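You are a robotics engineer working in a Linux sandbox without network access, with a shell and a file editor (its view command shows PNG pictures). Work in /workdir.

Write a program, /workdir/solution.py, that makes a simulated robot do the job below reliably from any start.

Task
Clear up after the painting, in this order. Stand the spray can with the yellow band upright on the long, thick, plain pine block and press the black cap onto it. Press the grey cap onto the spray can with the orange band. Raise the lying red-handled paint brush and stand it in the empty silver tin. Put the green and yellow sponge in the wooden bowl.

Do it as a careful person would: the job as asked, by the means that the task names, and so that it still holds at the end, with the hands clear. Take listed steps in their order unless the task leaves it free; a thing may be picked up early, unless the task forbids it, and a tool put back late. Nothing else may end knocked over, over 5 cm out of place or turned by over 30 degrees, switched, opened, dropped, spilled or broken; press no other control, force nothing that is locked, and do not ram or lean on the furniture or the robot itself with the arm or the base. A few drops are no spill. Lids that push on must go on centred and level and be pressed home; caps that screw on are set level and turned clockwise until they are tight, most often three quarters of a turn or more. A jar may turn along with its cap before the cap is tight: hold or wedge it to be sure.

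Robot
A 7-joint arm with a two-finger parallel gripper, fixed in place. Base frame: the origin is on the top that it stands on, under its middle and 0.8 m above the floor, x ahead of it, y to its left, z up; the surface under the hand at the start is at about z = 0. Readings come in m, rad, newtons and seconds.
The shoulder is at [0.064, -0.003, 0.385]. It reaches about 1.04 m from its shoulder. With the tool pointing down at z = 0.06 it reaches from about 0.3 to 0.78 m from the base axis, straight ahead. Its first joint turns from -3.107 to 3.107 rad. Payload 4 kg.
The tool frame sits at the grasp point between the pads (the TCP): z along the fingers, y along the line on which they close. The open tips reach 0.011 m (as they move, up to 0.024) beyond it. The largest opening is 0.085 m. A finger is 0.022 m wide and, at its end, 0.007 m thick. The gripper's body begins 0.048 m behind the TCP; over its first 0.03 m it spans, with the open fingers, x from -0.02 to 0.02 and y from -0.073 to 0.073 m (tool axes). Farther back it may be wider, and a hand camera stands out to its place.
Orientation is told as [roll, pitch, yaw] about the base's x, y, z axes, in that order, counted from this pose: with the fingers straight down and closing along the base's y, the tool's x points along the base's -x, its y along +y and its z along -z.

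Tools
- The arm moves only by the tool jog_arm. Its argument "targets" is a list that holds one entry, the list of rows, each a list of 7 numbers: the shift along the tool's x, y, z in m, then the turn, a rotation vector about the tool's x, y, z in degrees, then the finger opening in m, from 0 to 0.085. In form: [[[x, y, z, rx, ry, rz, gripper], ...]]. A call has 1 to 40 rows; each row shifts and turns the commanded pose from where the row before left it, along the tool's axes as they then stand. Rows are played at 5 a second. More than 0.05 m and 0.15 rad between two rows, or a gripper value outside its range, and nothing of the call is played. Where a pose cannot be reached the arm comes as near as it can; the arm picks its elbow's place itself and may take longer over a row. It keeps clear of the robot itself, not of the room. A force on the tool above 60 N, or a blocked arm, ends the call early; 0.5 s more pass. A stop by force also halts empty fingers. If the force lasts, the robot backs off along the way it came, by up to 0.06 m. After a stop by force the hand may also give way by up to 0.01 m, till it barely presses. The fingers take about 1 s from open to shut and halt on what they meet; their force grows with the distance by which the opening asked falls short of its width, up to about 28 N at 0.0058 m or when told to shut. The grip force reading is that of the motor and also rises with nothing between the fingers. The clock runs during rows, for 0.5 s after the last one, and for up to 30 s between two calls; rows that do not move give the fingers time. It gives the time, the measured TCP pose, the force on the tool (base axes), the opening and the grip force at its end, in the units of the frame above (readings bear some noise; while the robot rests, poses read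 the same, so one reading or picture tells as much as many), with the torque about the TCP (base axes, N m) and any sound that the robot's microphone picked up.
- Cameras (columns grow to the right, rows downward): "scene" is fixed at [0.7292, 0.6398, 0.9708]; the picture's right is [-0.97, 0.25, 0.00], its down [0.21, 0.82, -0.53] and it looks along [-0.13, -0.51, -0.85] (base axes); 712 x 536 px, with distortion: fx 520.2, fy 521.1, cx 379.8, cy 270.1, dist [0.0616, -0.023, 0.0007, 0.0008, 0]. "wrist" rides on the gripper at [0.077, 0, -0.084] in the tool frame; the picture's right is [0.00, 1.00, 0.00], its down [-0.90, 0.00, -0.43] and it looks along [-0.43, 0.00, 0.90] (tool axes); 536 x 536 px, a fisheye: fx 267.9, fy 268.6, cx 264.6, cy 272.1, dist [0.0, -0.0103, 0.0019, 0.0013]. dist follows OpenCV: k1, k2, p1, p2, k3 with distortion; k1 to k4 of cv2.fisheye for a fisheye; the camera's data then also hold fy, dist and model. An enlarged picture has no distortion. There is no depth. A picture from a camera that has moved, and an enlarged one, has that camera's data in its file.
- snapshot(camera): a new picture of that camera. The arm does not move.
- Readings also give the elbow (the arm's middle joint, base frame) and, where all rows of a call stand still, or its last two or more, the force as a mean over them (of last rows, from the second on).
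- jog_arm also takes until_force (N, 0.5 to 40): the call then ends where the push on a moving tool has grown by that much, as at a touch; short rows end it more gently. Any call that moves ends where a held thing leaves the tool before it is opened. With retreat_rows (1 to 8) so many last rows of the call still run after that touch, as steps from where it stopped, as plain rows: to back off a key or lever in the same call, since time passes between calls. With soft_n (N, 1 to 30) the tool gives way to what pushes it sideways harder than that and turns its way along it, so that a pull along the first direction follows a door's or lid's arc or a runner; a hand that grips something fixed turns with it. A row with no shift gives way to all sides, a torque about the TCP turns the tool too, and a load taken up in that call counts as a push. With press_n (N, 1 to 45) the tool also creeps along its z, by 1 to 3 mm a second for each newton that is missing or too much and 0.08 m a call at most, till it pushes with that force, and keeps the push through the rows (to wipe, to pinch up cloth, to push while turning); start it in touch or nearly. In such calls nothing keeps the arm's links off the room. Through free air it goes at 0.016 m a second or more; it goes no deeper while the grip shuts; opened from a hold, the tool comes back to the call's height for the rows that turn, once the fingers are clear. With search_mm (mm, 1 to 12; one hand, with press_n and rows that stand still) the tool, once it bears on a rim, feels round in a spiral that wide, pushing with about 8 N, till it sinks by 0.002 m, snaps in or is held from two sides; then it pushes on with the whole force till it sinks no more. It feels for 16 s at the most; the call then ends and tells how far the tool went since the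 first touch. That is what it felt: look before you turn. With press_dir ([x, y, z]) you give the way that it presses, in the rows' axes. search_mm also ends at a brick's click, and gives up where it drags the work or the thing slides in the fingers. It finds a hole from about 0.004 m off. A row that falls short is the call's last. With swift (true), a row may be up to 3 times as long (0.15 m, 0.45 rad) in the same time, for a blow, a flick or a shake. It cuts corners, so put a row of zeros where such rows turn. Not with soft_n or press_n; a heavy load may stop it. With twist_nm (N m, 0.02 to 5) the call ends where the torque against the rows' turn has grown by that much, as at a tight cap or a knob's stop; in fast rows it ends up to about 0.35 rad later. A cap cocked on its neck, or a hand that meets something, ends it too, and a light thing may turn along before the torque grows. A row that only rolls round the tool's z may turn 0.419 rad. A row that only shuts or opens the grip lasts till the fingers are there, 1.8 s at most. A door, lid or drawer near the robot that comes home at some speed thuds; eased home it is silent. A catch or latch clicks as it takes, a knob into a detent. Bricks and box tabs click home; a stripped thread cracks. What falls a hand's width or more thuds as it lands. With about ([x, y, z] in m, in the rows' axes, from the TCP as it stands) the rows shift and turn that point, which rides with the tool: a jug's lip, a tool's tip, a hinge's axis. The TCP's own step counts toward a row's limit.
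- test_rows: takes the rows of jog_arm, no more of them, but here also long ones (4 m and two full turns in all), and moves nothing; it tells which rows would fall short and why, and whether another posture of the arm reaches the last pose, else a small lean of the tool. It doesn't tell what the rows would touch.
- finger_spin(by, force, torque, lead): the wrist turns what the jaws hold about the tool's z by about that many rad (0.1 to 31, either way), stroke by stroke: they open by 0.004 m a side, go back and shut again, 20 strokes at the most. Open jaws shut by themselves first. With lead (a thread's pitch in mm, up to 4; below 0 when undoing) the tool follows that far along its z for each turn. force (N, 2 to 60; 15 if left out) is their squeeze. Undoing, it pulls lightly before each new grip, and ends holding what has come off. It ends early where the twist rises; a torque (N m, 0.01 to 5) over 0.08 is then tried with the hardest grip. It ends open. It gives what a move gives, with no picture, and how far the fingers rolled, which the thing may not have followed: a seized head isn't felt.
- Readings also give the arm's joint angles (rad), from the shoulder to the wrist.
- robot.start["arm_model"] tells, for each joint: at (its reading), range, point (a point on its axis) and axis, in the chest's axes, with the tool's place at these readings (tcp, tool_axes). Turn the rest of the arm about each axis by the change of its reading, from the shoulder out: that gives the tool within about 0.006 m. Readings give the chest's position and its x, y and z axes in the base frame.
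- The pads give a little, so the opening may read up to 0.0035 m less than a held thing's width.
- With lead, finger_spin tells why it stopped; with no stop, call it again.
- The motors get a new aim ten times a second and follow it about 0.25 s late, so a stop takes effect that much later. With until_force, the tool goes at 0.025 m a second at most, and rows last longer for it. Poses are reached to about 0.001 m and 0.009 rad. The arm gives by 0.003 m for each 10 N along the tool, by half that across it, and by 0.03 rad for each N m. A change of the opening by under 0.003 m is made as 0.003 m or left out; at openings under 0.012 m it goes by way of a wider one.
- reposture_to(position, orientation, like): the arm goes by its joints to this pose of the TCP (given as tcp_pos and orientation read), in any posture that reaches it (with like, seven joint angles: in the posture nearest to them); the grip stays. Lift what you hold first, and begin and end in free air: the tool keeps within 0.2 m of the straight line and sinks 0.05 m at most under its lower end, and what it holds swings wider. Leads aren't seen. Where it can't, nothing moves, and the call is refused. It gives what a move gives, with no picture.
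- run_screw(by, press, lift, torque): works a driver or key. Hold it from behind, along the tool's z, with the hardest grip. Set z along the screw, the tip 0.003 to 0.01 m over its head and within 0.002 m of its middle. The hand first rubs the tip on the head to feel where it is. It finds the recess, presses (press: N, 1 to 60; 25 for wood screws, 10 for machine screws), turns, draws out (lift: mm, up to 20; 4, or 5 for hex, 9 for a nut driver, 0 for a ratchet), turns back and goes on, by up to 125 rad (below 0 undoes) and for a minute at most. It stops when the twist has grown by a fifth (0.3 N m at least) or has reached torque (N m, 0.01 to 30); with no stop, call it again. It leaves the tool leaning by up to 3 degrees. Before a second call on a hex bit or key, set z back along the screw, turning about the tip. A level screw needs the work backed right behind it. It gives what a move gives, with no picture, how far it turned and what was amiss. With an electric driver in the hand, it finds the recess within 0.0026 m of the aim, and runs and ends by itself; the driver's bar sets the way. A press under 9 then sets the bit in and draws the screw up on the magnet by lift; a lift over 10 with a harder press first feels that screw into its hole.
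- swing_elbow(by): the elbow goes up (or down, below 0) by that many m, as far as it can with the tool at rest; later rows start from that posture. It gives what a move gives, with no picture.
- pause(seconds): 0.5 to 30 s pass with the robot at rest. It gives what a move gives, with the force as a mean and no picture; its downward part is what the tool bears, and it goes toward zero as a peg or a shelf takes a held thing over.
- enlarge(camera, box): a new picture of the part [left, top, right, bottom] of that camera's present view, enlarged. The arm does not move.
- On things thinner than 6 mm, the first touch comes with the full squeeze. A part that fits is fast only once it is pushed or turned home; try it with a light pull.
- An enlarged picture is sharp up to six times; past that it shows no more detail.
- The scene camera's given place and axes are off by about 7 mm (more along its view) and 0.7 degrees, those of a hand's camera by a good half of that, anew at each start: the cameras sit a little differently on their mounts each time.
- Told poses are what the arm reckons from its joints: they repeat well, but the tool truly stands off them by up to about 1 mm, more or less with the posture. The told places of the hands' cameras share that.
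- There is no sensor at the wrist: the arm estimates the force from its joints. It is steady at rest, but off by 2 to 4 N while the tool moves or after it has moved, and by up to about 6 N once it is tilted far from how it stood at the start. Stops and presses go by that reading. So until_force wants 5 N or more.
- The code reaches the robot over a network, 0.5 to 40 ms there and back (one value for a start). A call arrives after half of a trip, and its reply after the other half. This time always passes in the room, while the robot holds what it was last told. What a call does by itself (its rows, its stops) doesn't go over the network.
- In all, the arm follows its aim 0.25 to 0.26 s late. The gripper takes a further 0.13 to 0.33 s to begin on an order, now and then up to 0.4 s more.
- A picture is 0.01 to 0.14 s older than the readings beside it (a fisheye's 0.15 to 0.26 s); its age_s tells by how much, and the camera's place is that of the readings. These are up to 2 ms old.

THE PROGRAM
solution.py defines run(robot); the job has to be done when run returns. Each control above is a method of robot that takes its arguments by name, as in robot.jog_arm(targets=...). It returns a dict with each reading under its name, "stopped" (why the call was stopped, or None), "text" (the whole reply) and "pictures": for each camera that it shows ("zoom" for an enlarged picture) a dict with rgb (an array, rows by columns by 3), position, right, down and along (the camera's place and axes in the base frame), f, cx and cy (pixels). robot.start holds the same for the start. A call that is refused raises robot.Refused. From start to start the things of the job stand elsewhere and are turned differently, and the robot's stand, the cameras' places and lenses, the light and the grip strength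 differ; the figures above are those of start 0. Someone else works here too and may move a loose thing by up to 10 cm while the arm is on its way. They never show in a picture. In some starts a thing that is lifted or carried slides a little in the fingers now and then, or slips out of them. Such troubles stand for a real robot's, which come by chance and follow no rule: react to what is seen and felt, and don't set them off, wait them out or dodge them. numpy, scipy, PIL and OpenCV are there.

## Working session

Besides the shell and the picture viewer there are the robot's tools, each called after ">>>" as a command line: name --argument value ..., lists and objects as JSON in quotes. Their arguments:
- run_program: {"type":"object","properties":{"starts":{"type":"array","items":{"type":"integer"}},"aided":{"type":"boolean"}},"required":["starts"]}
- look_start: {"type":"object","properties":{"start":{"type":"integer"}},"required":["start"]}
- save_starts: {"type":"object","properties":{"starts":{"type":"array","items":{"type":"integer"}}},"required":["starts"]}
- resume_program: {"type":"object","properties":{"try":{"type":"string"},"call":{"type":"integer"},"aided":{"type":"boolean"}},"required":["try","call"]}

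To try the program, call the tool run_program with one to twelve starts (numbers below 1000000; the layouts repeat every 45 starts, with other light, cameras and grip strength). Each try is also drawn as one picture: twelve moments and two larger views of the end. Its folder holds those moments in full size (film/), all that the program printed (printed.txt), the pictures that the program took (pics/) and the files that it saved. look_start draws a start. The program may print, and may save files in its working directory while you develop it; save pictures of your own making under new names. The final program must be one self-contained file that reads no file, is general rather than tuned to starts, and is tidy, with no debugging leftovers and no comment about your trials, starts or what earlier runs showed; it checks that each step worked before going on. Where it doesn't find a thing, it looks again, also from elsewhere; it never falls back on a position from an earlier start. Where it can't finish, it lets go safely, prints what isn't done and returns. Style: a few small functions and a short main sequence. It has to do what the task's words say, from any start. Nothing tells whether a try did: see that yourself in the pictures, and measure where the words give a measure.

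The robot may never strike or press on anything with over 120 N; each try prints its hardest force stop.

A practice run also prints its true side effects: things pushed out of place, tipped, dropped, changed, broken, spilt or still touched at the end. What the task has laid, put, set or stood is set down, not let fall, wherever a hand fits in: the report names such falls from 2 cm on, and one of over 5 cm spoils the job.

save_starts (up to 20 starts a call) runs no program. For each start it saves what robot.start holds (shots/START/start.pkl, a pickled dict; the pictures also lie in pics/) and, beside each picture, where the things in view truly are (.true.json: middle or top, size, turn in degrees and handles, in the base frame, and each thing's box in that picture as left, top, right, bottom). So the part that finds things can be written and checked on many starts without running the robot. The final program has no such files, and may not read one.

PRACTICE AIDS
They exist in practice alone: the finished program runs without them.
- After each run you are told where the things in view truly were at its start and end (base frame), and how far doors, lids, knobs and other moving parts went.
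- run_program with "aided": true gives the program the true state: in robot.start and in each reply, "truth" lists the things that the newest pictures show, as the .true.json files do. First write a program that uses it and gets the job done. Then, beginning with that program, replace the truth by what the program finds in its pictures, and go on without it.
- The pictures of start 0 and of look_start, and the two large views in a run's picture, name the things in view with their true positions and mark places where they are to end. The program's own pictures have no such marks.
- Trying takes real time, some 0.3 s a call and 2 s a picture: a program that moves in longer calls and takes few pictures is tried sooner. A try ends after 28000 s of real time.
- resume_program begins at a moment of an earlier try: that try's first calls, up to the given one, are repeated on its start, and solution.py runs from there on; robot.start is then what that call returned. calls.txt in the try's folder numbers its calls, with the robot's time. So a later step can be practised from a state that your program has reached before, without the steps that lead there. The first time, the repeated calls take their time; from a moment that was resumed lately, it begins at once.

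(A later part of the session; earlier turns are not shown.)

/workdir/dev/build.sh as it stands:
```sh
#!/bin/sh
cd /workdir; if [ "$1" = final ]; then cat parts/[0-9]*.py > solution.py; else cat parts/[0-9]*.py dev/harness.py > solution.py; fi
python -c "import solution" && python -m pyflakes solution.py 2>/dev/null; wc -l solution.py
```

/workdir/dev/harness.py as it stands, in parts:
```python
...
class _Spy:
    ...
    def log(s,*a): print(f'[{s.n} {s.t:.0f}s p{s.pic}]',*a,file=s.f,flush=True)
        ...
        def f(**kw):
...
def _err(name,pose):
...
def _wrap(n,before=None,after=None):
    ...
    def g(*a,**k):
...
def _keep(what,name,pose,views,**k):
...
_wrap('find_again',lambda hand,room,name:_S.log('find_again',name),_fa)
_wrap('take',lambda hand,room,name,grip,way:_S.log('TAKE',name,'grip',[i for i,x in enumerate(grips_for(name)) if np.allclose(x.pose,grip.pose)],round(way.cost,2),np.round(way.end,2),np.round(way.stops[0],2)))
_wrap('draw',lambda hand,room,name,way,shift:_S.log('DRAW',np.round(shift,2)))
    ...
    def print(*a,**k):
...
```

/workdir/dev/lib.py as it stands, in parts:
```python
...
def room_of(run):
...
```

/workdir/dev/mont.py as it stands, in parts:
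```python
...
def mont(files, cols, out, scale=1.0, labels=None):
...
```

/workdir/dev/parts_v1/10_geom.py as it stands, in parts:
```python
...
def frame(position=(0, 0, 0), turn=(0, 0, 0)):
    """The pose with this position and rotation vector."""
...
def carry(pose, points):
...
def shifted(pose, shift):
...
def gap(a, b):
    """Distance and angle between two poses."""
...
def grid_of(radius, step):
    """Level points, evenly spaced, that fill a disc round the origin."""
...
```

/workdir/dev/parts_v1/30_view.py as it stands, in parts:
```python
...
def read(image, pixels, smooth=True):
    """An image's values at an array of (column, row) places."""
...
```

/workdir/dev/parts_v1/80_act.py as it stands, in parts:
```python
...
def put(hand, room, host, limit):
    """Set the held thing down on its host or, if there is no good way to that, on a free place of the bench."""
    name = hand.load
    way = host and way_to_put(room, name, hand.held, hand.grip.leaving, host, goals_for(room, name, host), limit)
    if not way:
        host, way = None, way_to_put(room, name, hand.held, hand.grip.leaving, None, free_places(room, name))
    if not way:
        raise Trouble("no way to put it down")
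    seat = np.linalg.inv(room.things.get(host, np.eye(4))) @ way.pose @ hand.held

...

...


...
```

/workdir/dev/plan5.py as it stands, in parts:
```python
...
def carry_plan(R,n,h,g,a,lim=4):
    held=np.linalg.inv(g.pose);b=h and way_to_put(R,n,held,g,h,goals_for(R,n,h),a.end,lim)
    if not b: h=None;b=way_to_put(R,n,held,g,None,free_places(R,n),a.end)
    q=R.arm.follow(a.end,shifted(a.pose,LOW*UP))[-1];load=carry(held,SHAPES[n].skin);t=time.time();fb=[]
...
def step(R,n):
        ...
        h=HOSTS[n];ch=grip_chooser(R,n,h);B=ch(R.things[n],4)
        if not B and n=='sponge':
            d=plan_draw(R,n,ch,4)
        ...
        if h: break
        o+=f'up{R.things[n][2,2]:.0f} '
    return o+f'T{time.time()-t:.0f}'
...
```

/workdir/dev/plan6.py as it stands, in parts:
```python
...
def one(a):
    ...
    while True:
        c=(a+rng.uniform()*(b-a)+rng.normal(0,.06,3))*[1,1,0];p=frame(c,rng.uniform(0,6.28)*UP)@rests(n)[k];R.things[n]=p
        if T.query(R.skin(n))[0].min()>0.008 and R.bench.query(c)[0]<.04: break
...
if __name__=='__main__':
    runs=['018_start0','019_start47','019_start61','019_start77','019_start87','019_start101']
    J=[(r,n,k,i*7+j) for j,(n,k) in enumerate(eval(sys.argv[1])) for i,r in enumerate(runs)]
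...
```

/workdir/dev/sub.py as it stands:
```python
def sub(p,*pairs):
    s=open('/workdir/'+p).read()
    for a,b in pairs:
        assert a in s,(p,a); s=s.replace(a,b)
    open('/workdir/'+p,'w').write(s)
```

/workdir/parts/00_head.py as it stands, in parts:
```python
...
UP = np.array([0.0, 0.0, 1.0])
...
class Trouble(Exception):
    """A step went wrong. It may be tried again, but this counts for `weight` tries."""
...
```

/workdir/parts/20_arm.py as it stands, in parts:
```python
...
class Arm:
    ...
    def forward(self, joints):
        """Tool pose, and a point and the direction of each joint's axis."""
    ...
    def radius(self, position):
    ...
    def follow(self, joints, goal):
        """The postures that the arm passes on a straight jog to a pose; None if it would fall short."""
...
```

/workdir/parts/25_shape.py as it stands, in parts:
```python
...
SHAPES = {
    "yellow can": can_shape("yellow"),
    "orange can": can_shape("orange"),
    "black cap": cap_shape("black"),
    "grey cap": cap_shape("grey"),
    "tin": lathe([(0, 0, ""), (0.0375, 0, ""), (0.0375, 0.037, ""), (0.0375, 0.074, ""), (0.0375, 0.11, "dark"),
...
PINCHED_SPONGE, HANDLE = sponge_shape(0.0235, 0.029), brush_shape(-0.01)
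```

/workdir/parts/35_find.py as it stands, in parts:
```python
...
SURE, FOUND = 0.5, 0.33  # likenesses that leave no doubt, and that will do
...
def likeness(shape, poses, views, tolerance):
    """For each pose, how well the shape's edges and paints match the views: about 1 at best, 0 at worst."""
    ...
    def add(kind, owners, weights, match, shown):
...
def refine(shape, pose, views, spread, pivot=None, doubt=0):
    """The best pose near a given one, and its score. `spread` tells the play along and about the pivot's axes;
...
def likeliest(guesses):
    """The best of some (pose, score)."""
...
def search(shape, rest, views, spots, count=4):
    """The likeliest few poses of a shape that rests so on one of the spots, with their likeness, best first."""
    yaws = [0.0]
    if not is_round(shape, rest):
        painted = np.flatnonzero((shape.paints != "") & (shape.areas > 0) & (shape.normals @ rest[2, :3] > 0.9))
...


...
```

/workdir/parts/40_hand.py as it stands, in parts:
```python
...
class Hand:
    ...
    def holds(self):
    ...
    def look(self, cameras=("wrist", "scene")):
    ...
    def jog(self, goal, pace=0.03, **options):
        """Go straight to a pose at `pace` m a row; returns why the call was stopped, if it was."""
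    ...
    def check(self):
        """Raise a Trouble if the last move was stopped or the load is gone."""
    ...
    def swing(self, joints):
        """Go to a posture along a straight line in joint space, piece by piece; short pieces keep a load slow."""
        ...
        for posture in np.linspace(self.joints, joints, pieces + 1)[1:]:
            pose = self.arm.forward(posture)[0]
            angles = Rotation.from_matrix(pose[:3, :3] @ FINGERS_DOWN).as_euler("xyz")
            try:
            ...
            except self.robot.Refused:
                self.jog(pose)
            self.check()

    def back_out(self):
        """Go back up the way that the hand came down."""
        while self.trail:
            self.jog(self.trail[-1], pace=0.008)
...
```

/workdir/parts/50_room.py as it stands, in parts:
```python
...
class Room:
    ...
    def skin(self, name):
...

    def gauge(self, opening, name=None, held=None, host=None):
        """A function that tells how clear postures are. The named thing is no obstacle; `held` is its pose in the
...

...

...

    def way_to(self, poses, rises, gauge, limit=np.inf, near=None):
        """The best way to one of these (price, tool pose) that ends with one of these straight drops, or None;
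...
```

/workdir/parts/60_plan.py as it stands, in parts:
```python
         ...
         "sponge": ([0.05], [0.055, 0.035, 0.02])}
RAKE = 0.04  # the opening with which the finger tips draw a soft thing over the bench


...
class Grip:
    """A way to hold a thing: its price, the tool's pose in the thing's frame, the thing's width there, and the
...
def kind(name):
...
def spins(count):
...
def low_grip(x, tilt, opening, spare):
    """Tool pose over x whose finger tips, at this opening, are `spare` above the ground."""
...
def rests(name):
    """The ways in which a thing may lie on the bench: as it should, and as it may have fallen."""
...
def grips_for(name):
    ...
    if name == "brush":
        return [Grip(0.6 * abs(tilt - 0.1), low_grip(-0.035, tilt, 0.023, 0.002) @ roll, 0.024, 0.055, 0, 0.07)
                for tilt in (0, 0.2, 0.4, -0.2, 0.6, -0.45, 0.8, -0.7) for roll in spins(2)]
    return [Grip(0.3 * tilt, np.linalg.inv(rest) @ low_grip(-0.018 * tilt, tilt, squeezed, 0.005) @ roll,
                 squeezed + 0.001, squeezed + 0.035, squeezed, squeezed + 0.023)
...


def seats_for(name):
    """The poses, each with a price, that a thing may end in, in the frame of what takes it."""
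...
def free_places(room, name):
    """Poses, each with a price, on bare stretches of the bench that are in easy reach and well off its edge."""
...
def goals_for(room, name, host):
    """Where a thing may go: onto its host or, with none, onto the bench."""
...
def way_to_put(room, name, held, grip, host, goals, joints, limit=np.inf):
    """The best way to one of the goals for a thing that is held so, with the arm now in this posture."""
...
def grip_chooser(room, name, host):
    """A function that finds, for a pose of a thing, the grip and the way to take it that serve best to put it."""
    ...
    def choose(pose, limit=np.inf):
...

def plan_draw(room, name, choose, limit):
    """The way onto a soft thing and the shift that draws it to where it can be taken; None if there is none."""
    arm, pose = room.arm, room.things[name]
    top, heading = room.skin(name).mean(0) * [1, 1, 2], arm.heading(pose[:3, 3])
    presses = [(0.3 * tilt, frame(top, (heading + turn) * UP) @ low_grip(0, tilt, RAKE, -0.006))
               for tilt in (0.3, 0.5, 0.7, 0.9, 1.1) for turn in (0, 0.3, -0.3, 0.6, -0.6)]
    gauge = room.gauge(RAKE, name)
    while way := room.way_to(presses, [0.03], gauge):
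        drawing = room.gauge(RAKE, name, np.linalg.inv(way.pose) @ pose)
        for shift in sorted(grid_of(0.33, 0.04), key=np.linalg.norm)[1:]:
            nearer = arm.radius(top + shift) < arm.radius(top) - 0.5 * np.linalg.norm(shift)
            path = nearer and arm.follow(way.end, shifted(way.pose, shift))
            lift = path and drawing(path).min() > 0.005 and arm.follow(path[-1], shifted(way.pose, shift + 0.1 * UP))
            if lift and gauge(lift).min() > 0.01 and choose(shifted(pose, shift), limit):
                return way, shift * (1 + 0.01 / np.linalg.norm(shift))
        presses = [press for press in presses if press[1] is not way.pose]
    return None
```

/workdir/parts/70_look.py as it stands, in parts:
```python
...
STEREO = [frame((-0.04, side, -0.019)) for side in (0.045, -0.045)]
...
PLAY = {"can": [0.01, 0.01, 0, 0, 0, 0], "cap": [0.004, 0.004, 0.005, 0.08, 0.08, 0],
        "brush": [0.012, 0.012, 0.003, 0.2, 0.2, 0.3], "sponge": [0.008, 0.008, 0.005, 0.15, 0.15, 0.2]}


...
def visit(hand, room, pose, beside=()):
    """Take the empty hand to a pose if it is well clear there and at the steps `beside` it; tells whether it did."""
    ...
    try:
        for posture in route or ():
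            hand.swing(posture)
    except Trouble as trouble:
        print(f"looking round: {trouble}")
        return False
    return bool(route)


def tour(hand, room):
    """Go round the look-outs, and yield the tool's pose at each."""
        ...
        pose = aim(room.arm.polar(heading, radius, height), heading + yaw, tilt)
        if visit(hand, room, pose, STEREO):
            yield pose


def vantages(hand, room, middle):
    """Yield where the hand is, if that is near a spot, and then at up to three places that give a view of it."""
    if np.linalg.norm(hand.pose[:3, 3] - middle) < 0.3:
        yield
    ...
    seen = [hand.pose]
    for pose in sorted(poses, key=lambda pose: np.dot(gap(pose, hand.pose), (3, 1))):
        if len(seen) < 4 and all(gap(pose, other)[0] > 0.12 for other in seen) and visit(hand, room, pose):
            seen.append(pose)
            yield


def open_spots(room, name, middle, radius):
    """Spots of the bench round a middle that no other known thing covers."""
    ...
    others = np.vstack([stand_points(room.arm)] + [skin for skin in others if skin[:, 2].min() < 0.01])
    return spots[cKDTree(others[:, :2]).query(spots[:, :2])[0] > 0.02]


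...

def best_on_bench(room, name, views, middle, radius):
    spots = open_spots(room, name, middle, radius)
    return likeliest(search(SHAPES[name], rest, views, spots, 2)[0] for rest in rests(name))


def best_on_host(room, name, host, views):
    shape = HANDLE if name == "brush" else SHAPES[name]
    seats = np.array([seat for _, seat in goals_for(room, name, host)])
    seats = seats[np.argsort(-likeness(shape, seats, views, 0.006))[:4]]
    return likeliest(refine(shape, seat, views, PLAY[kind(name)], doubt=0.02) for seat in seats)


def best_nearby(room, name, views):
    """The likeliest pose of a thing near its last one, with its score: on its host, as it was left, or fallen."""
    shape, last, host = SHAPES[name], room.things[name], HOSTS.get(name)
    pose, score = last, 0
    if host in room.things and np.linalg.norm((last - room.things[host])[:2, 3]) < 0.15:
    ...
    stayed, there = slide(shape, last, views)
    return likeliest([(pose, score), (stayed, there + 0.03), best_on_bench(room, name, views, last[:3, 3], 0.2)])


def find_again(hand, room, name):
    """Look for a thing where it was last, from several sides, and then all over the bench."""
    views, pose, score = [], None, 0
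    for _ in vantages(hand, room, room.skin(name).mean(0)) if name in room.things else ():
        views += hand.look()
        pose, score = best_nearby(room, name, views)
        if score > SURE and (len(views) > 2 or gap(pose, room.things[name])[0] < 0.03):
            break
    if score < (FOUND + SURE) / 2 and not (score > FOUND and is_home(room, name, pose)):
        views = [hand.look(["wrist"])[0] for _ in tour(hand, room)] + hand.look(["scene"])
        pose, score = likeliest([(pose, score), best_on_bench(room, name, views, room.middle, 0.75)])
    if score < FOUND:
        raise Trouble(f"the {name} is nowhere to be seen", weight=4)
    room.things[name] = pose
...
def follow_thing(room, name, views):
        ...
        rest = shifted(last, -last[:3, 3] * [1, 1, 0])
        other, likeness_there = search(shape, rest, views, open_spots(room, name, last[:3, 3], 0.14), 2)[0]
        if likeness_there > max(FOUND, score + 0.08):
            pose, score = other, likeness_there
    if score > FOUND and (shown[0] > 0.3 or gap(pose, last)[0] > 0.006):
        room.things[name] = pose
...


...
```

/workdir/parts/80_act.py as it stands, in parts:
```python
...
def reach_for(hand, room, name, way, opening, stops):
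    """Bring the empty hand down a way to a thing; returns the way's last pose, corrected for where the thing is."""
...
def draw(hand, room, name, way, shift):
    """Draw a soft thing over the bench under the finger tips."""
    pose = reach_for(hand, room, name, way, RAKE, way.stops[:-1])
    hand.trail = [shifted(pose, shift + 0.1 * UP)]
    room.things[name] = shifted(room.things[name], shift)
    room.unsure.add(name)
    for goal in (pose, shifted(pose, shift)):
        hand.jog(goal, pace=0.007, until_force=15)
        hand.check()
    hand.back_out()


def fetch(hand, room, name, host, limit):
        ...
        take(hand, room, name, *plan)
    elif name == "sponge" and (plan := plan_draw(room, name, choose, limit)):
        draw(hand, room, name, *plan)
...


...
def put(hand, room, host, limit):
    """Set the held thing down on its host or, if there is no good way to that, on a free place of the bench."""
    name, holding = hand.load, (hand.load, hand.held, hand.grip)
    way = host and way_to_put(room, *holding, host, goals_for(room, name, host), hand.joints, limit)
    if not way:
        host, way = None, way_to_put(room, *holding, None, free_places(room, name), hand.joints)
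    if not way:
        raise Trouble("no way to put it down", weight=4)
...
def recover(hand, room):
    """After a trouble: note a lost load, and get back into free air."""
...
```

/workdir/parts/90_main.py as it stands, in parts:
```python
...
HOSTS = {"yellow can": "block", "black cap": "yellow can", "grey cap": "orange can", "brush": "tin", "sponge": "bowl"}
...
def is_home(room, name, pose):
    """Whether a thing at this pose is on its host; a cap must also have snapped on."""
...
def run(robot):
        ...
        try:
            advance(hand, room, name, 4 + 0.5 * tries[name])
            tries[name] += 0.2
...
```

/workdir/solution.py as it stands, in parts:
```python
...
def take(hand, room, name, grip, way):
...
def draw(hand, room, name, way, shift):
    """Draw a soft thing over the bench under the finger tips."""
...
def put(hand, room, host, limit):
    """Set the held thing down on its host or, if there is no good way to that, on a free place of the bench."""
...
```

```bash
cd /workdir/dev && python - <<'E'
from sub import sub
sub('parts/40_hand.py',
("""            pose = self.arm.forward(posture)[0]
""","""            before, pose = self.pose, self.arm.forward(posture)[0]
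"""),
("""                self.jog(pose)
            self.check()
""","""                self.jog(pose)
            if self.reading["stopped"] and (not self.load or self.holds()):
                self.trail = [before]
                raise Trouble(self.reading["stopped"], weight=4)
            self.check()
"""))
sub('parts/60_plan.py',
("""RAKE = 0.04  # the opening with which the finger tips draw a soft thing over the bench
""","""# The opening with which the finger tips draw a flat thing over the bench, and where along it they may bear on it.
RAKES = {"sponge": (0.04, [0]), "brush": (0.0, [0.035, -0.01, 0.075, -0.075])}
"""),
("""        return [Grip(0.6 * abs(tilt - 0.1), low_grip(-0.035, tilt, 0.023, 0.002) @ roll, 0.024, 0.055, 0, 0.07)
                for tilt in (0, 0.2, 0.4, -0.2, 0.6, -0.45, 0.8, -0.7) for roll in spins(2)]
""","""        return [Grip(0.6 * abs(tilt - 0.1) + 2.5 * abs(lean) + place_price + gap_price,
                     frame((0, 0, 0.008 + 0.012 * abs(lean)), (lean, 0, 0)) @ low_grip(x, tilt, width, -0.006) @ roll,
                     width, width + spare, 0, 0.07)
                for lean in (0, 0.3, -0.3) for place_price, x, width in ((0, -0.035, 0.024), (1, -0.08, 0.03))
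                for gap_price, spare in ((0, 0.031), (0.5, 0.014))
                for tilt in (0, 0.2, 0.4, -0.2, 0.6, -0.45, 0.8, -0.7) for roll in spins(2)]
"""),
("""    \"\"\"The way onto a soft thing and the shift that draws it to where it can be taken; None if there is none.\"\"\"
    arm, pose = room.arm, room.things[name]
    top, heading = room.skin(name).mean(0) * [1, 1, 2], arm.heading(pose[:3, 3])
    presses = [(0.3 * tilt, frame(top, (heading + turn) * UP) @ low_grip(0, tilt, RAKE, -0.006))
               for tilt in (0.3, 0.5, 0.7, 0.9, 1.1) for turn in (0, 0.3, -0.3, 0.6, -0.6)]
    gauge = room.gauge(RAKE, name)
    while way := room.way_to(presses, [0.03], gauge):
        drawing = room.gauge(RAKE, name, np.linalg.inv(way.pose) @ pose)
        for shift in sorted(grid_of(0.33, 0.04), key=np.linalg.norm)[1:]:
            nearer = arm.radius(top + shift) < arm.radius(top) - 0.5 * np.linalg.norm(shift)
            path = nearer and arm.follow(way.end, shifted(way.pose, shift))
            lift = path and drawing(path).min() > 0.005 and arm.follow(path[-1], shifted(way.pose, shift + 0.1 * UP))
            if lift and gauge(lift).min() > 0.01 and choose(shifted(pose, shift), limit):
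                return way, shift * (1 + 0.01 / np.linalg.norm(shift))
        presses = [press for press in presses if press[1] is not way.pose]
    return None
""","""    \"\"\"The way onto a flat thing and the shift that draws it to where it can be taken; None if there is none.\"\"\"
    arm, pose, (opening, places) = room.arm, room.things[name], RAKES[name]
    middle = carry(pose, SHAPES[name].height / 2 * UP)
    presses = [(0.3 * tilt + 0.2 * rank, frame(middle * [1, 1, 2] + x * pose[:3, 0], (arm.heading(middle) + turn) * UP)
                @ low_grip(0, tilt, opening, -0.006))
               for rank, x in enumerate(places) for tilt in (0.3, 0.5, 0.7, 0.9, 1.1, 1.25)
               for turn in (0, 0.3, -0.3, 0.6, -0.6)]
    shifts = [shift for shift in sorted(grid_of(0.33, 0.04), key=np.linalg.norm)
              if arm.radius(middle + shift) < arm.radius(middle) - 0.3 * np.linalg.norm(shift)]
    helps = functools.cache(lambda index: choose(shifted(pose, shifts[index]), limit))
    gauge = room.gauge(opening, name)
    while way := room.way_to(presses, [0.03], gauge):
        drawing = room.gauge(opening, name, np.linalg.inv(way.pose) @ pose)
        needed = min(0.005, drawing([way.end])[0] - 0.002)
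        for index, shift in enumerate(shifts):
            path = arm.follow(way.end, shifted(way.pose, shift))
            lift = path and drawing(path).min() > needed and arm.follow(path[-1], shifted(way.pose, shift + 0.1 * UP))
            if lift and gauge(lift).min() > 0.01 and helps(index):
                return way, shift * (1 + 0.01 / np.linalg.norm(shift))
        presses = [press for press in presses if np.dot(gap(press[1], way.pose), (10, 1)) > 0.35]
    return None
"""))
sub('parts/80_act.py',
("""    \"\"\"Draw a soft thing over the bench under the finger tips.\"\"\"
    pose = reach_for(hand, room, name, way, RAKE, way.stops[:-1])
    hand.trail = [shifted(pose, shift + 0.1 * UP)]
    room.things[name] = shifted(room.things[name], shift)
    room.unsure.add(name)
    for goal in (pose, shifted(pose, shift)):
        hand.jog(goal, pace=0.007, until_force=15)
        hand.check()
    hand.back_out()
""","""    \"\"\"Draw a flat thing over the bench under the finger tips.\"\"\"
    hand.jog(reach_for(hand, room, name, way, RAKES[name][0], way.stops[:-1]), pace=0.002, until_force=7)
    hand.jog(shifted(hand.pose, shift), pace=0.007, until_force=18)
    room.things[name] = shifted(room.things[name], shift)
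    room.unsure.add(name)
    hand.trail = [shifted(hand.pose, 0.1 * UP)]
    hand.back_out()
"""),
("""elif name == "sponge" and (plan""","""elif name in RAKES and (plan"""))
sub('parts/70_look.py',
("""    try:
        for posture in route or ():
            hand.swing(posture)
    except Trouble as trouble:
        print(f"looking round: {trouble}")
        return False
    return bool(route)
""","""    for posture in route or ():
        hand.swing(posture)
    return bool(route)
"""),
("""        if visit(hand, room, pose, STEREO):
            yield pose
""","""        try:
            if visit(hand, room, pose, STEREO):
                yield pose
        except Trouble as trouble:
            print(f"looking round: {trouble}")
            recover(hand, room)
"""),
("""    for pose in sorted(poses, key=lambda pose: np.dot(gap(pose, hand.pose), (3, 1))):
        if len(seen) < 4 and all(gap(pose, other)[0] > 0.12 for other in seen) and visit(hand, room, pose):
""","""    for pose in sorted(poses, key=lambda pose: np.dot(gap(pose, hand.pose), (3, 1))):
        is_new = len(seen) < 4 and all(gap(pose, other)[0] > 0.12 for other in seen)
        if is_new and room.is_mapped(pose[:3, 3]) and visit(hand, room, pose):
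"""),
("""    \"\"\"Spots of the bench round a middle that no other known thing covers.\"\"\"""","""    \"\"\"Spots of the mapped bench round a middle that no other known thing covers.\"\"\""""),
("""    return spots[cKDTree(others[:, :2]).query(spots[:, :2])[0] > 0.02]""","""    return spots[room.is_mapped(spots) & (cKDTree(others[:, :2]).query(spots[:, :2])[0] > 0.02)]"""),
("""def best_on_bench(room, name, views, middle, radius):
    spots = open_spots(room, name, middle, radius)
    return likeliest(search(SHAPES[name], rest, views, spots, 2)[0] for rest in rests(name))


def best_on_host(room, name, host, views):
    shape = HANDLE if name == "brush" else SHAPES[name]
    seats = np.array([seat for _, seat in goals_for(room, name, host)])
    seats = seats[np.argsort(-likeness(shape, seats, views, 0.006))[:4]]
    return likeliest(refine(shape, seat, views, PLAY[kind(name)], doubt=0.02) for seat in seats)


def best_nearby(room, name, views):
    \"\"\"The likeliest pose of a thing near its last one, with its score: on its host, as it was left, or fallen.\"\"\"
    shape, last, host = SHAPES[name], room.things[name], HOSTS.get(name)
""","""def guesses_on_bench(room, name, views, middle, radius):
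    \"\"\"Poses, with their scores, in which a thing may stand or lie round a middle; the best first.\"\"\"
    spots = open_spots(room, name, middle, radius)
    guesses = [guess for rest in rests(name) for guess in search(SHAPES[name], rest, views, spots, 2)]
    return sorted(guesses, key=lambda guess: -guess[1])


def best_on_host(room, name, host, views):
    shape, seats = SHAPES[name], [seat for _, seat in seats_for(name)]
    if name == "brush":
        shape, seats = HANDLE, seats + [spin @ BRUSH_LEAN @ seats[0] for spin in spins(48)]
    seats = room.things[host] @ np.array(seats)
    seats = seats[np.argsort(-likeness(shape, seats, views, 0.006))[:4]]
    return likeliest(refine(shape, seat, views, PLAY[kind(name)], doubt=0.02) for seat in seats)


def best_nearby(room, name, last, views):
    \"\"\"The likeliest pose of a thing near its last one, with its score: on its host, as it was left, or fallen.\"\"\"
    shape, host = SHAPES[name], HOSTS.get(name)
"""),
("""    return likeliest([(pose, score), (stayed, there + 0.03), best_on_bench(room, name, views, last[:3, 3], 0.2)])


def find_again(hand, room, name):
    \"\"\"Look for a thing where it was last, from several sides, and then all over the bench.\"\"\"
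    views, pose, score = [], None, 0
    for _ in vantages(hand, room, room.skin(name).mean(0)) if name in room.things else ():
        views += hand.look()
        pose, score = best_nearby(room, name, views)
        if score > SURE and (len(views) > 2 or gap(pose, room.things[name])[0] < 0.03):
            break
    if score < (FOUND + SURE) / 2 and not (score > FOUND and is_home(room, name, pose)):
        views = [hand.look(["wrist"])[0] for _ in tour(hand, room)] + hand.look(["scene"])
        pose, score = likeliest([(pose, score), best_on_bench(room, name, views, room.middle, 0.75)])
    if score < FOUND:
""","""    return likeliest([(pose, score), (stayed, there + 0.03), *guesses_on_bench(room, name, views, last[:3, 3], 0.2)])


def look_closely(hand, room, name, last):
    \"\"\"Look for a thing near a pose, from several sides if need be; returns its likeliest pose and the score.\"\"\"
    views, pose, score = [], last, 0
    for _ in vantages(hand, room, carry(last, SHAPES[name].height / 2 * UP)):
        views += hand.look()
        pose, score = best_nearby(room, name, last, views)
        if score > FOUND:
            room.things[name] = pose
        if score > SURE and (len(views) > 2 or gap(pose, last)[0] < 0.03):
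            break
    return pose, score


def find_again(hand, room, name):
    \"\"\"Look for a thing where it was last, and then all over the bench.\"\"\"
    pose, score = look_closely(hand, room, name, room.things[name]) if name in room.things else (None, 0)
    if score < (FOUND + SURE) / 2 and not (score > FOUND and is_home(room, name, pose)):
        views = [hand.look(["wrist"])[0] for _ in tour(hand, room)] + hand.look(["scene"])
        for guess, rough_score in guesses_on_bench(room, name, views, room.middle, 0.75)[:3]:
            if score < SURE and rough_score > 0.25:
                pose, score = likeliest([(pose, score), look_closely(hand, room, name, guess)])
    if score < FOUND:
"""),
("""        "brush": [0.012, 0.012, 0.003, 0.2, 0.2, 0.3], "sponge": [0.008, 0.008, 0.005, 0.15, 0.15, 0.2]}
""","""        "brush": [0.008, 0.008, 0.003, 0.12, 0.12, 0.3], "sponge": [0.008, 0.008, 0.005, 0.15, 0.15, 0.2]}
BRUSH_LEAN = frame((-0.024, 0, 0.003), (0, 0.43, 0))  # how the brush tips over against the tin's rim
"""),
("""        other, likeness_there = search(shape, rest, views, open_spots(room, name, last[:3, 3], 0.14), 2)[0]
        if likeness_there > max(FOUND, score + 0.08):
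            pose, score = other, likeness_there
""","""        for other, likeness_there in search(shape, rest, views, open_spots(room, name, last[:3, 3], 0.14), 2)[:1]:
            if likeness_there > max(FOUND, score + 0.08):
                pose, score = other, likeness_there
"""))
sub('parts/35_find.py',("""    yaws = [0.0]
""","""    if len(spots) == 0:
        return []
    yaws = [0.0]
"""))
sub('parts/50_room.py',("""    def gauge(self, opening""","""    def is_mapped(self, places):
        \"\"\"Whether places lie over or close by the part of the bench that the survey has shown.\"\"\"
        return self.bench.query(places * [1, 1, 0])[0] < 0.1

    def gauge(self, opening"""))
sub('dev/harness.py',("_wrap('take'","""_wrap('best_nearby',None,lambda r,room,name,last,views:(_keep('near',name,last,views[-2:],result=r,things=dict(room.things),k=len(views)),_S.log('  near',name,round(r[1],2),_err(name,r[0]),np.round(r[0][2,:3],2))))
_wrap('take'"""))
sub('dev/plan5.py',("if not B and n=='sponge':","if not B and n in RAKES:"))
E
cd /workdir; dev/build.sh; cd dev; cat > p95.py <<'E'
from plan5 import *
R,D=room_of('021_start95')
for m in list(HOSTS)[:3]: R.things[m]=R.things[HOSTS[m]]@seats_for(m)[0][1]
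R.things['brush']=frame((.708,.431,0),np.radians(-58)*UP)
print(step(R,'brush'),step(R,'sponge'))
E
python p95.py
cat > maps.py <<'E'
exec(open('/workdir/dev/lib.py').read())
ims=[]
for run in sys.argv[1:]:
    R,D=room_of(run);S=300;im=np.zeros((520,600,3),np.uint8);f=lambda P:(np.clip((P[:,0]*S+150).astype(int),0,599),np.clip((380-P[:,1]*S).astype(int),0,519))
    G=grid_of(1.6,.005);x,y=f(G[R.is_mapped(G)]);im[y,x]=50
    x,y=f(R.bench.data);im[y,x]=200
    C=R.clutter.data
    for lo,hi,col in((0,.19,(0,160,255)),(.19,.45,(0,0,255))): x,y=f(C[(C[:,2]>lo)&(C[:,2]<hi)]);im[y,x]=col
    for n in R.things: x,y=f(R.skin(n));im[y,x]=(0,255,0)
    ims.append(im)
mont(ims,2,'/workdir/view/a.png')
E
python maps.py 021_start93 021_start95 021_start96 021_start97
```

```text
1548 solution.py
g67 1.8+1.1 [7, 3, 3, 3, 7, 16, 16] 2s T6 draw0.14 g0 1.1+1.7 [4, 4, 4, 8, 8, 11] 2s T15
```

View /workdir/view/a.png

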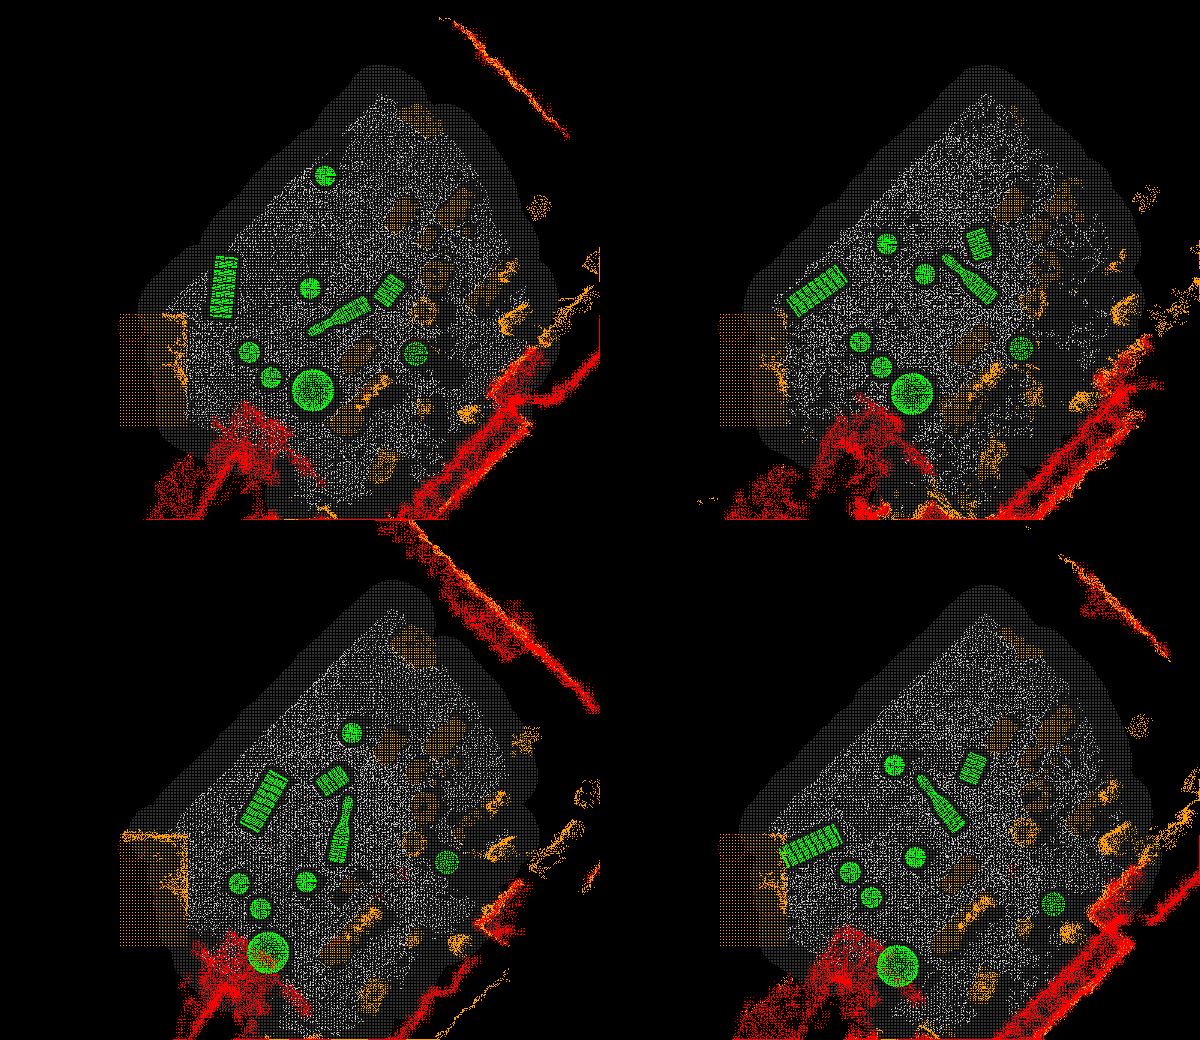

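```bash
cd /workdir/dev && python - <<'E'
from sub import sub
sub('parts/60_plan.py',("""def plan_draw(""","""def way_to_lay(room, name, held, grip, joints):
    \"\"\"The best way to lay a held thing on the bench, if possible so that it can go on to its host from there.\"\"\"
    goals, choose, ways = free_places(room, name), grip_chooser(room, name, HOSTS[name]), []
    while len(ways) < 8 and (way := way_to_put(room, name, held, grip, None, goals, joints)):
        if choose(way.pose @ held, FAIR_PRICE):
            return way
        ways.append(way)
        goals = [goal for goal in goals if gap(goal[1], way.pose @ held)[0] > 0.06
                 or goal[1][:3, 2] @ (way.pose @ held)[:3, 2] < 0.7]
    return ways[0] if ways else None


def plan_draw("""),("""# The opening with which""","""FAIR_PRICE = 4  # a plan that costs more is tried only when simpler ones have failed
# The opening with which"""))
sub('parts/80_act.py',("""    name, holding = hand.load, (hand.load, hand.held, hand.grip)
    way = host and way_to_put(room, *holding, host, goals_for(room, name, host), hand.joints, limit)
    if not way:
        host, way = None, way_to_put(room, *holding, None, free_places(room, name), hand.joints)
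""","""    name = hand.load
    way = host and way_to_put(room, name, hand.held, hand.grip, host, goals_for(room, name, host), hand.joints, limit)
    if not way:
        host, way = None, way_to_lay(room, name, hand.held, hand.grip, hand.joints)
"""))
sub('parts/90_main.py',("4 + 0.5 * tries","FAIR_PRICE + 0.5 * tries"))
sub('dev/plan5.py',("b=way_to_put(R,n,held,g,None,free_places(R,n),a.end)","b=way_to_lay(R,n,held,g,a.end)"),("o+=f'up{R.things[n][2,2]:.0f} '","o+=f'up{R.things[n][2,2]:.0f} {np.round(R.things[n][:2,3],2)} {np.round(R.things[n][:2,2],1)} '"))
sub('dev/plan6.py',("c=(a+rng.uniform()*(b-a)","c=(a+rng.uniform(.6 if n=='brush' else 0,1)*(b-a)"),("runs=['018_start0','019_start47','019_start61','019_start77','019_start87','019_start101']","runs=['021_start93','021_start94','021_start95','021_start96','021_start97','021_start98']"))
E
time python plan6.py "[('grey cap',1),('black cap',1),('grey cap',1),('brush',0),('brush',0)]"
```

```text
start93 grey cap rest1 r=0.48: g4 1.9+0.9 [3, 12, 16, 20, 24] 1s T2
start94 grey cap rest1 r=0.41: g7 1.9+1.1 [8, 8, 12, 20, 24] 1s T2
start95 grey cap rest1 r=0.49: g7 1.4+1.2 [7, 11, 15, 24] 1s T2
start96 grey cap rest1 r=0.52: g7 1.7+0.9 [11, 19, 24] 1s T2
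start97 grey cap rest1 r=0.39: stage g9 1.7+3.4 [3, 3, 3, 3, 7] 1s up0 [0.34 0.42] [ 0.8 -0.6] g4 1.5+1.0 [4, 4, 4, 12, 20, 24] 1s T7
start98 grey cap rest1 r=0.30: g7 2.3+1.0 [7, 15, 19, 24] 1s T2
start93 black cap rest1 r=0.36: g7 1.7+1.0 [12, 20, 24, 28] 1s T1
start94 black cap rest1 r=0.24: g7 1.6+1.2 [4, 4, 8, 19, 28] 1s T2
start95 black cap rest1 r=0.30: g10 1.8+2.0 [4, 12, 20, 23, 28] 1s T1
start96 black cap rest1 r=0.21: g7 2.0+1.0 RRT[4, 40, 39, 28] 2s T3
start97 black cap rest1 r=0.30: g7 1.5+1.1 [7, 19, 23, 28] 1s T2
start98 black cap rest1 r=0.32: stage g9 1.6+3.7 [3, 3, 3, 7] 1s up0 [0.42 0.54] [ 0.8 -0.6] g5 1.5+1.0 [4, 12, 16, 23, 28] 1s T6
start93 grey cap rest1 r=0.35: stage g9 1.6+3.5 [4, 4, 3, 3, 3, 7] 1s up0 [0.42 0.54] [ 0.8 -0.6] g5 1.5+1.0 [4, 12, 20, 24] 1s T6
start94 grey cap rest1 r=0.41: g7 1.5+0.9 [7, 15, 19, 24] 1s T1
start95 grey cap rest1 r=0.57: g5 1.5+1.2 [7, 19, 19, 19, 24] 2s T2
start96 grey cap rest1 r=0.34: g5 1.6+0.9 [3, 4, 12, 20, 24] 1s T2
start97 grey cap rest1 r=0.42: stage g9 1.7+3.6 [4, 3, 3, 3, 7] 1s up0 [0.34 0.42] [ 0.8 -0.6] g4 1.5+1.0 [4, 4, 4, 12, 20, 24] 1s T8
start98 grey cap rest1 r=0.41: g4 1.8+0.9 [7, 11, 19, 23, 24] 1s T2
start93 brush rest0 r=0.60: g2 0.3+1.2 [3, 3, 7, 11, 17] 1s T5
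start94 brush rest0 r=0.84: g67 1.8+1.3 [4, 7, 3, 14] 2s T6
start95 brush rest0 r=0.72: g7 0.7+1.3 [4, 4, 12, 17] 3s T4
start96 brush rest0 r=0.85: g8 0.6+1.4 [7, 15, 11, 16] 3s T12
start97 brush rest0 r=0.83: g4 0.7+1.6 [7, 11, 11, 14] 2s T18
start98 brush rest0 r=0.83: g130 1.2+1.1 [3, 11, 17] 1s T2
start93 brush rest0 r=0.80: draw0.09 g7 0.5+1.1 [4, 8, 8, 11, 8, 8, 12, 17] 2s T5
start94 brush rest0 r=0.83: draw0.05 g135 1.3+1.2 [12, 8, 8, 12, 17] 3s T7
start95 brush rest0 r=0.88: g40 1.7+1.2 RRT[74, 52, 16] 6s T13
start96 brush rest0 r=0.76: draw0.10 g39 1.5+1.3 [8, 4, 4, 8, 12, 16] 3s T14
start97 brush rest0 r=0.87: stage NONET25
start98 brush rest0 r=0.91: g40 1.6+1.3 [12, 11, 7, 16] 1s T5
real	1m33.421s
user	2m49.416s
sys	0m0.931s
```

```bash
cd /workdir && cat > dev/scen.py <<'E'

def _arrange(hand,room,name,rank):
    global free_places,way_to_lay
    fp,wl=free_places,way_to_lay;z=rests(name)[rank][2,2]
    free_places=lambda room,name:[(p-2.5*rank,g) for p,g in fp(room,name) if abs(g[2,2]-z)<.1]
    way_to_lay=lambda room,name,held,grip,joints:way_to_put(room,name,held,grip,None,free_places(room,name),joints)
    try:
        for _ in range(3):
            try:
                if name in room.unsure: find_again(hand,room,name)
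                if not hand.load:
                    plan=grip_chooser(room,name,None)(room.things[name])
                    if not plan: _S.log('ARRANGE no plan',name,rank);return
                    take(hand,room,name,*plan)
                put(hand,room,None,np.inf)
                _S.log('ARRANGED',name,rank);room.things[name]=frame(carry(room.things[name],SHAPES[name].height/2*UP)*[1,1,0]+[.02,-.03,0]);find_again(hand,room,name);return
            except Trouble as t: _S.log('ARRANGE trouble',t);recover(hand,room)
    finally: free_places,way_to_lay=fp,wl
_adv=advance;_done=set();_rng=[]
def advance(hand,room,name,limit):
    global grips_for
    if not _rng: _rng.append(np.random.default_rng(int(abs(room.things['tin'][0,3])*1e6)))
    r=_rng[0]
    if name not in _done:
        _done.add(name)
        if name=='yellow can': _arrange(hand,room,name,1)
        if name=='black cap': _arrange(hand,room,name,1);_arrange(hand,room,name,2)
        if name=='grey cap':
            _arrange(hand,room,name,1)
            if r.uniform()<.5: _arrange(hand,room,name,2)
        if name=='sponge': _arrange(hand,room,name,2)
        if name=='brush':
            G=grips_for;k=r.integers(3)
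            grips_for=lambda n:G(n) if n!='brush' else [G(n)[64:80]+G(n)[128:144],G(n)[32:64],G(n)[80:96]+G(n)[144:160]][k]
            plan=plan_draw(room,name,grip_chooser(room,name,'tin'),9);_S.log('SCEN brush',k,bool(plan))
            if plan: draw(hand,room,name,*plan);return
    _adv(hand,room,name,limit)
E
cat > dev/build.sh <<'E'
#!/bin/sh
cd /workdir
case "$1" in final) cat parts/[0-9]*.py;; scen) cat parts/[0-9]*.py dev/harness.py dev/scen.py;; *) cat parts/[0-9]*.py dev/harness.py;; esac > solution.py
python -c "import solution"; wc -l solution.py
E
cat > dev/lg.sh <<'E'
#!/bin/sh
cut -c1-210 /workdir/runs/$1/log.txt | grep -v '  thing\|  load\|skipped\|force on the tool changed\|PUT \|find_again\|survey' | sed 's/; the commanded pose.*HEARD/ /; s/; the commanded.*//; s/  */ /g'
E
chmod +x dev/lg.sh; dev/build.sh scen
```

```text
1598 solution.py
```

>>> run_program --starts '[94,98]' --aided true

```text
start 94: the program ran to its end; ended at 1409 s after 1165 calls; force stops 0; side effects: none; picture: runs/022_start94/film.png
truly, at the start (base frame, m): black spray paint can middle [0.621, 0.543, 0.089], turned 174.0 degrees; pine offcut middle [0.402, 0.394, 0.019], turned -118.0 degrees; gray primer spray can middle [0.44, 0.243, 0.089], turned -53.0 degrees; paint brush middle [0.59, 0.3, 0.008], turned 102.0 degrees; brush tin middle [0.966, 0.126, 0.055], turned -147.0 degrees; sponge middle [0.729, 0.439, 0.016]; wooden candy bowl middle [0.444, -0.168, 0.031], turned 127.0 degrees; lid middle [0.332, 0.092, 0.026], turned -135.0 degrees; lid middle [0.403, 0.007, 0.026], turned -135.0 degrees
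truly, at the end (base frame, m): black spray paint can middle [0.403, 0.395, 0.127], turned -169.0 degrees; pine offcut middle [0.402, 0.394, 0.019], turned -118.0 degrees; gray primer spray can middle [0.439, 0.244, 0.089], turned -53.0 degrees; paint brush middle [0.989, 0.127, 0.106], turned -178.0 degrees; brush tin middle [0.966, 0.126, 0.055], turned -147.0 degrees; sponge middle [0.443, -0.17, 0.037]; wooden candy bowl middle [0.443, -0.17, 0.031], turned 127.0 degrees; front clamp handle middle [0.205, -0.131, 0.24], turned to 0.0 degrees (shut -288.0, open 3600.0); lid middle [0.439, 0.244, 0.173], turned -85.0 degrees; handscrew jaw middle [0.27, -0.216, 0.236], slid to 0.0 (shut -0.004, open 0.05); wood shavings middle [0.251, -0.24, 0.264], turned -131.0 degrees; wood shavings middle [0.268, -0.255, 0.265], turned -129.0 degrees; wood shavings middle [0.241, -0.264, 0.265], turned -116.0 degrees; wooden handscrew clamp middle [0.332, -0.284, 0.236], turned -135.0 degrees; wood shavings middle [0.222, -0.283, 0.264], turned -131.0 degrees; wood shavings middle [0.24, -0.297, 0.265], turned -114.0 degrees
truly, parts that move: paint cupboard door turns from 0 (shut) to 110 (open) degrees: 0 at the start, 0 to 0 on the way, 0 at the end; front clamp handle turns from -288 (shut) to 3600 (open) degrees: -0 at the start, -0 to -0 on the way, 0 at the end; rear clamp handle turns from -288 (shut) to 3600 (open) degrees: -0 at the start, -0 to -0 on the way, 0 at the end; handscrew jaw slides from -4 (shut) to 50 (open) mm: -0 at the start, -0 to -0 on the way, 0 at the end; shop light switch turns from -25 (shut) to 25 (open) degrees: 25 at the start, 25 to 25 on the way, 25 at the end
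black cap: it is upside down
black cap: it is upside down
black cap: it is upside down
backing out: stopped in row 1: the held thing left the tool; the commanded pose is now the measured one
grey cap: stopped in row 3: the force on the tool changed by as much as was asked; the commanded pose now lies on the row's line, as far along as the tool got
grey cap: things have moved

start 98: the program ran to its end; ended at 1990 s after 1376 calls; force stops 0; side effects: black spray paint tipped; black spray paint on the floor; picture: runs/022_start98/film.png
truly, at the start (base frame, m): black spray paint can middle [0.57, 0.499, 0.089], turned 99.0 degrees; pine offcut middle [0.325, 0.371, 0.019], turned 175.0 degrees; gray primer spray can middle [0.512, 0.184, 0.089], turned 117.0 degrees; paint brush middle [0.624, 0.298, 0.008], turned 164.0 degrees; brush tin middle [0.913, 0.086, 0.055], turned 105.0 degrees; sponge middle [0.75, 0.398, 0.016]; wooden candy bowl middle [0.492, -0.131, 0.031], turned -120.0 degrees; rear clamp handle middle [0.528, -0.229, 0.24], turned to -0.0 degrees (shut -288.0, open 3600.0); wooden handscrew clamp middle [0.368, -0.248, 0.236], turned -135.0 degrees; lid middle [0.438, 0.043, 0.026], turned -135.0 degrees; handscrew jaw middle [0.306, -0.181, 0.236], slid to -0.0 (shut -0.004, open 0.05); thin twist bit middle [0.728, -0.049, 0.058], turned -135.0 degrees; front clamp handle middle [0.24, -0.096, 0.24], turned to -0.0 degrees (shut -288.0, open 3600.0); thick twist bit middle [0.757, -0.021, 0.058], turned -135.0 degrees; wood shavings middle [0.303, -0.22, 0.265], turned -129.0 degrees; wood shavings middle [0.287, -0.205, 0.264], turned -131.0 degrees
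truly, at the end (base frame, m): 
truly, parts that move: rear clamp handle turns from -288 (shut) to 3600 (open) degrees: -0 at the start, -0 to -0 on the way, -0 at the end; handscrew jaw slides from -4 (shut) to 50 (open) mm: -0 at the start, -0 to -0 on the way, -0 at the end; front clamp handle turns from -288 (shut) to 3600 (open) degrees: -0 at the start, -0 to -0 on the way, -0 at the end; shop light switch turns from -25 (shut) to 25 (open) degrees: 25 at the start, 25 to 25 on the way, 25 at the end; paint cupboard door turns from 0 (shut) to 110 (open) degrees: 0 at the start, 0 to 0 on the way, 0 at the end; sanding drawer slides from 0 (shut) to 360 (open) mm: 0 at the start, 0 to 0 on the way, 0 at the end; marking drawer slides from 0 (shut) to 360 (open) mm: 0 at the start, 0 to 0 on the way, 0 at the end
yellow can: the held thing left the tool; the commanded pose is now the measured one
yellow can: things have moved
yellow can: the yellow can is nowhere to be seen
yellow can: the yellow can is nowhere to be seen
yellow can: the yellow can is nowhere to be seen
black cap: the yellow can is nowhere to be seen
black cap: the yellow can is nowhere to be seen
black cap: the yellow can is nowhere to be seen
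brush: the held thing left the tool; the commanded pose is now the measured one
not done: yellow can to block
not done: black cap to yellow can
```

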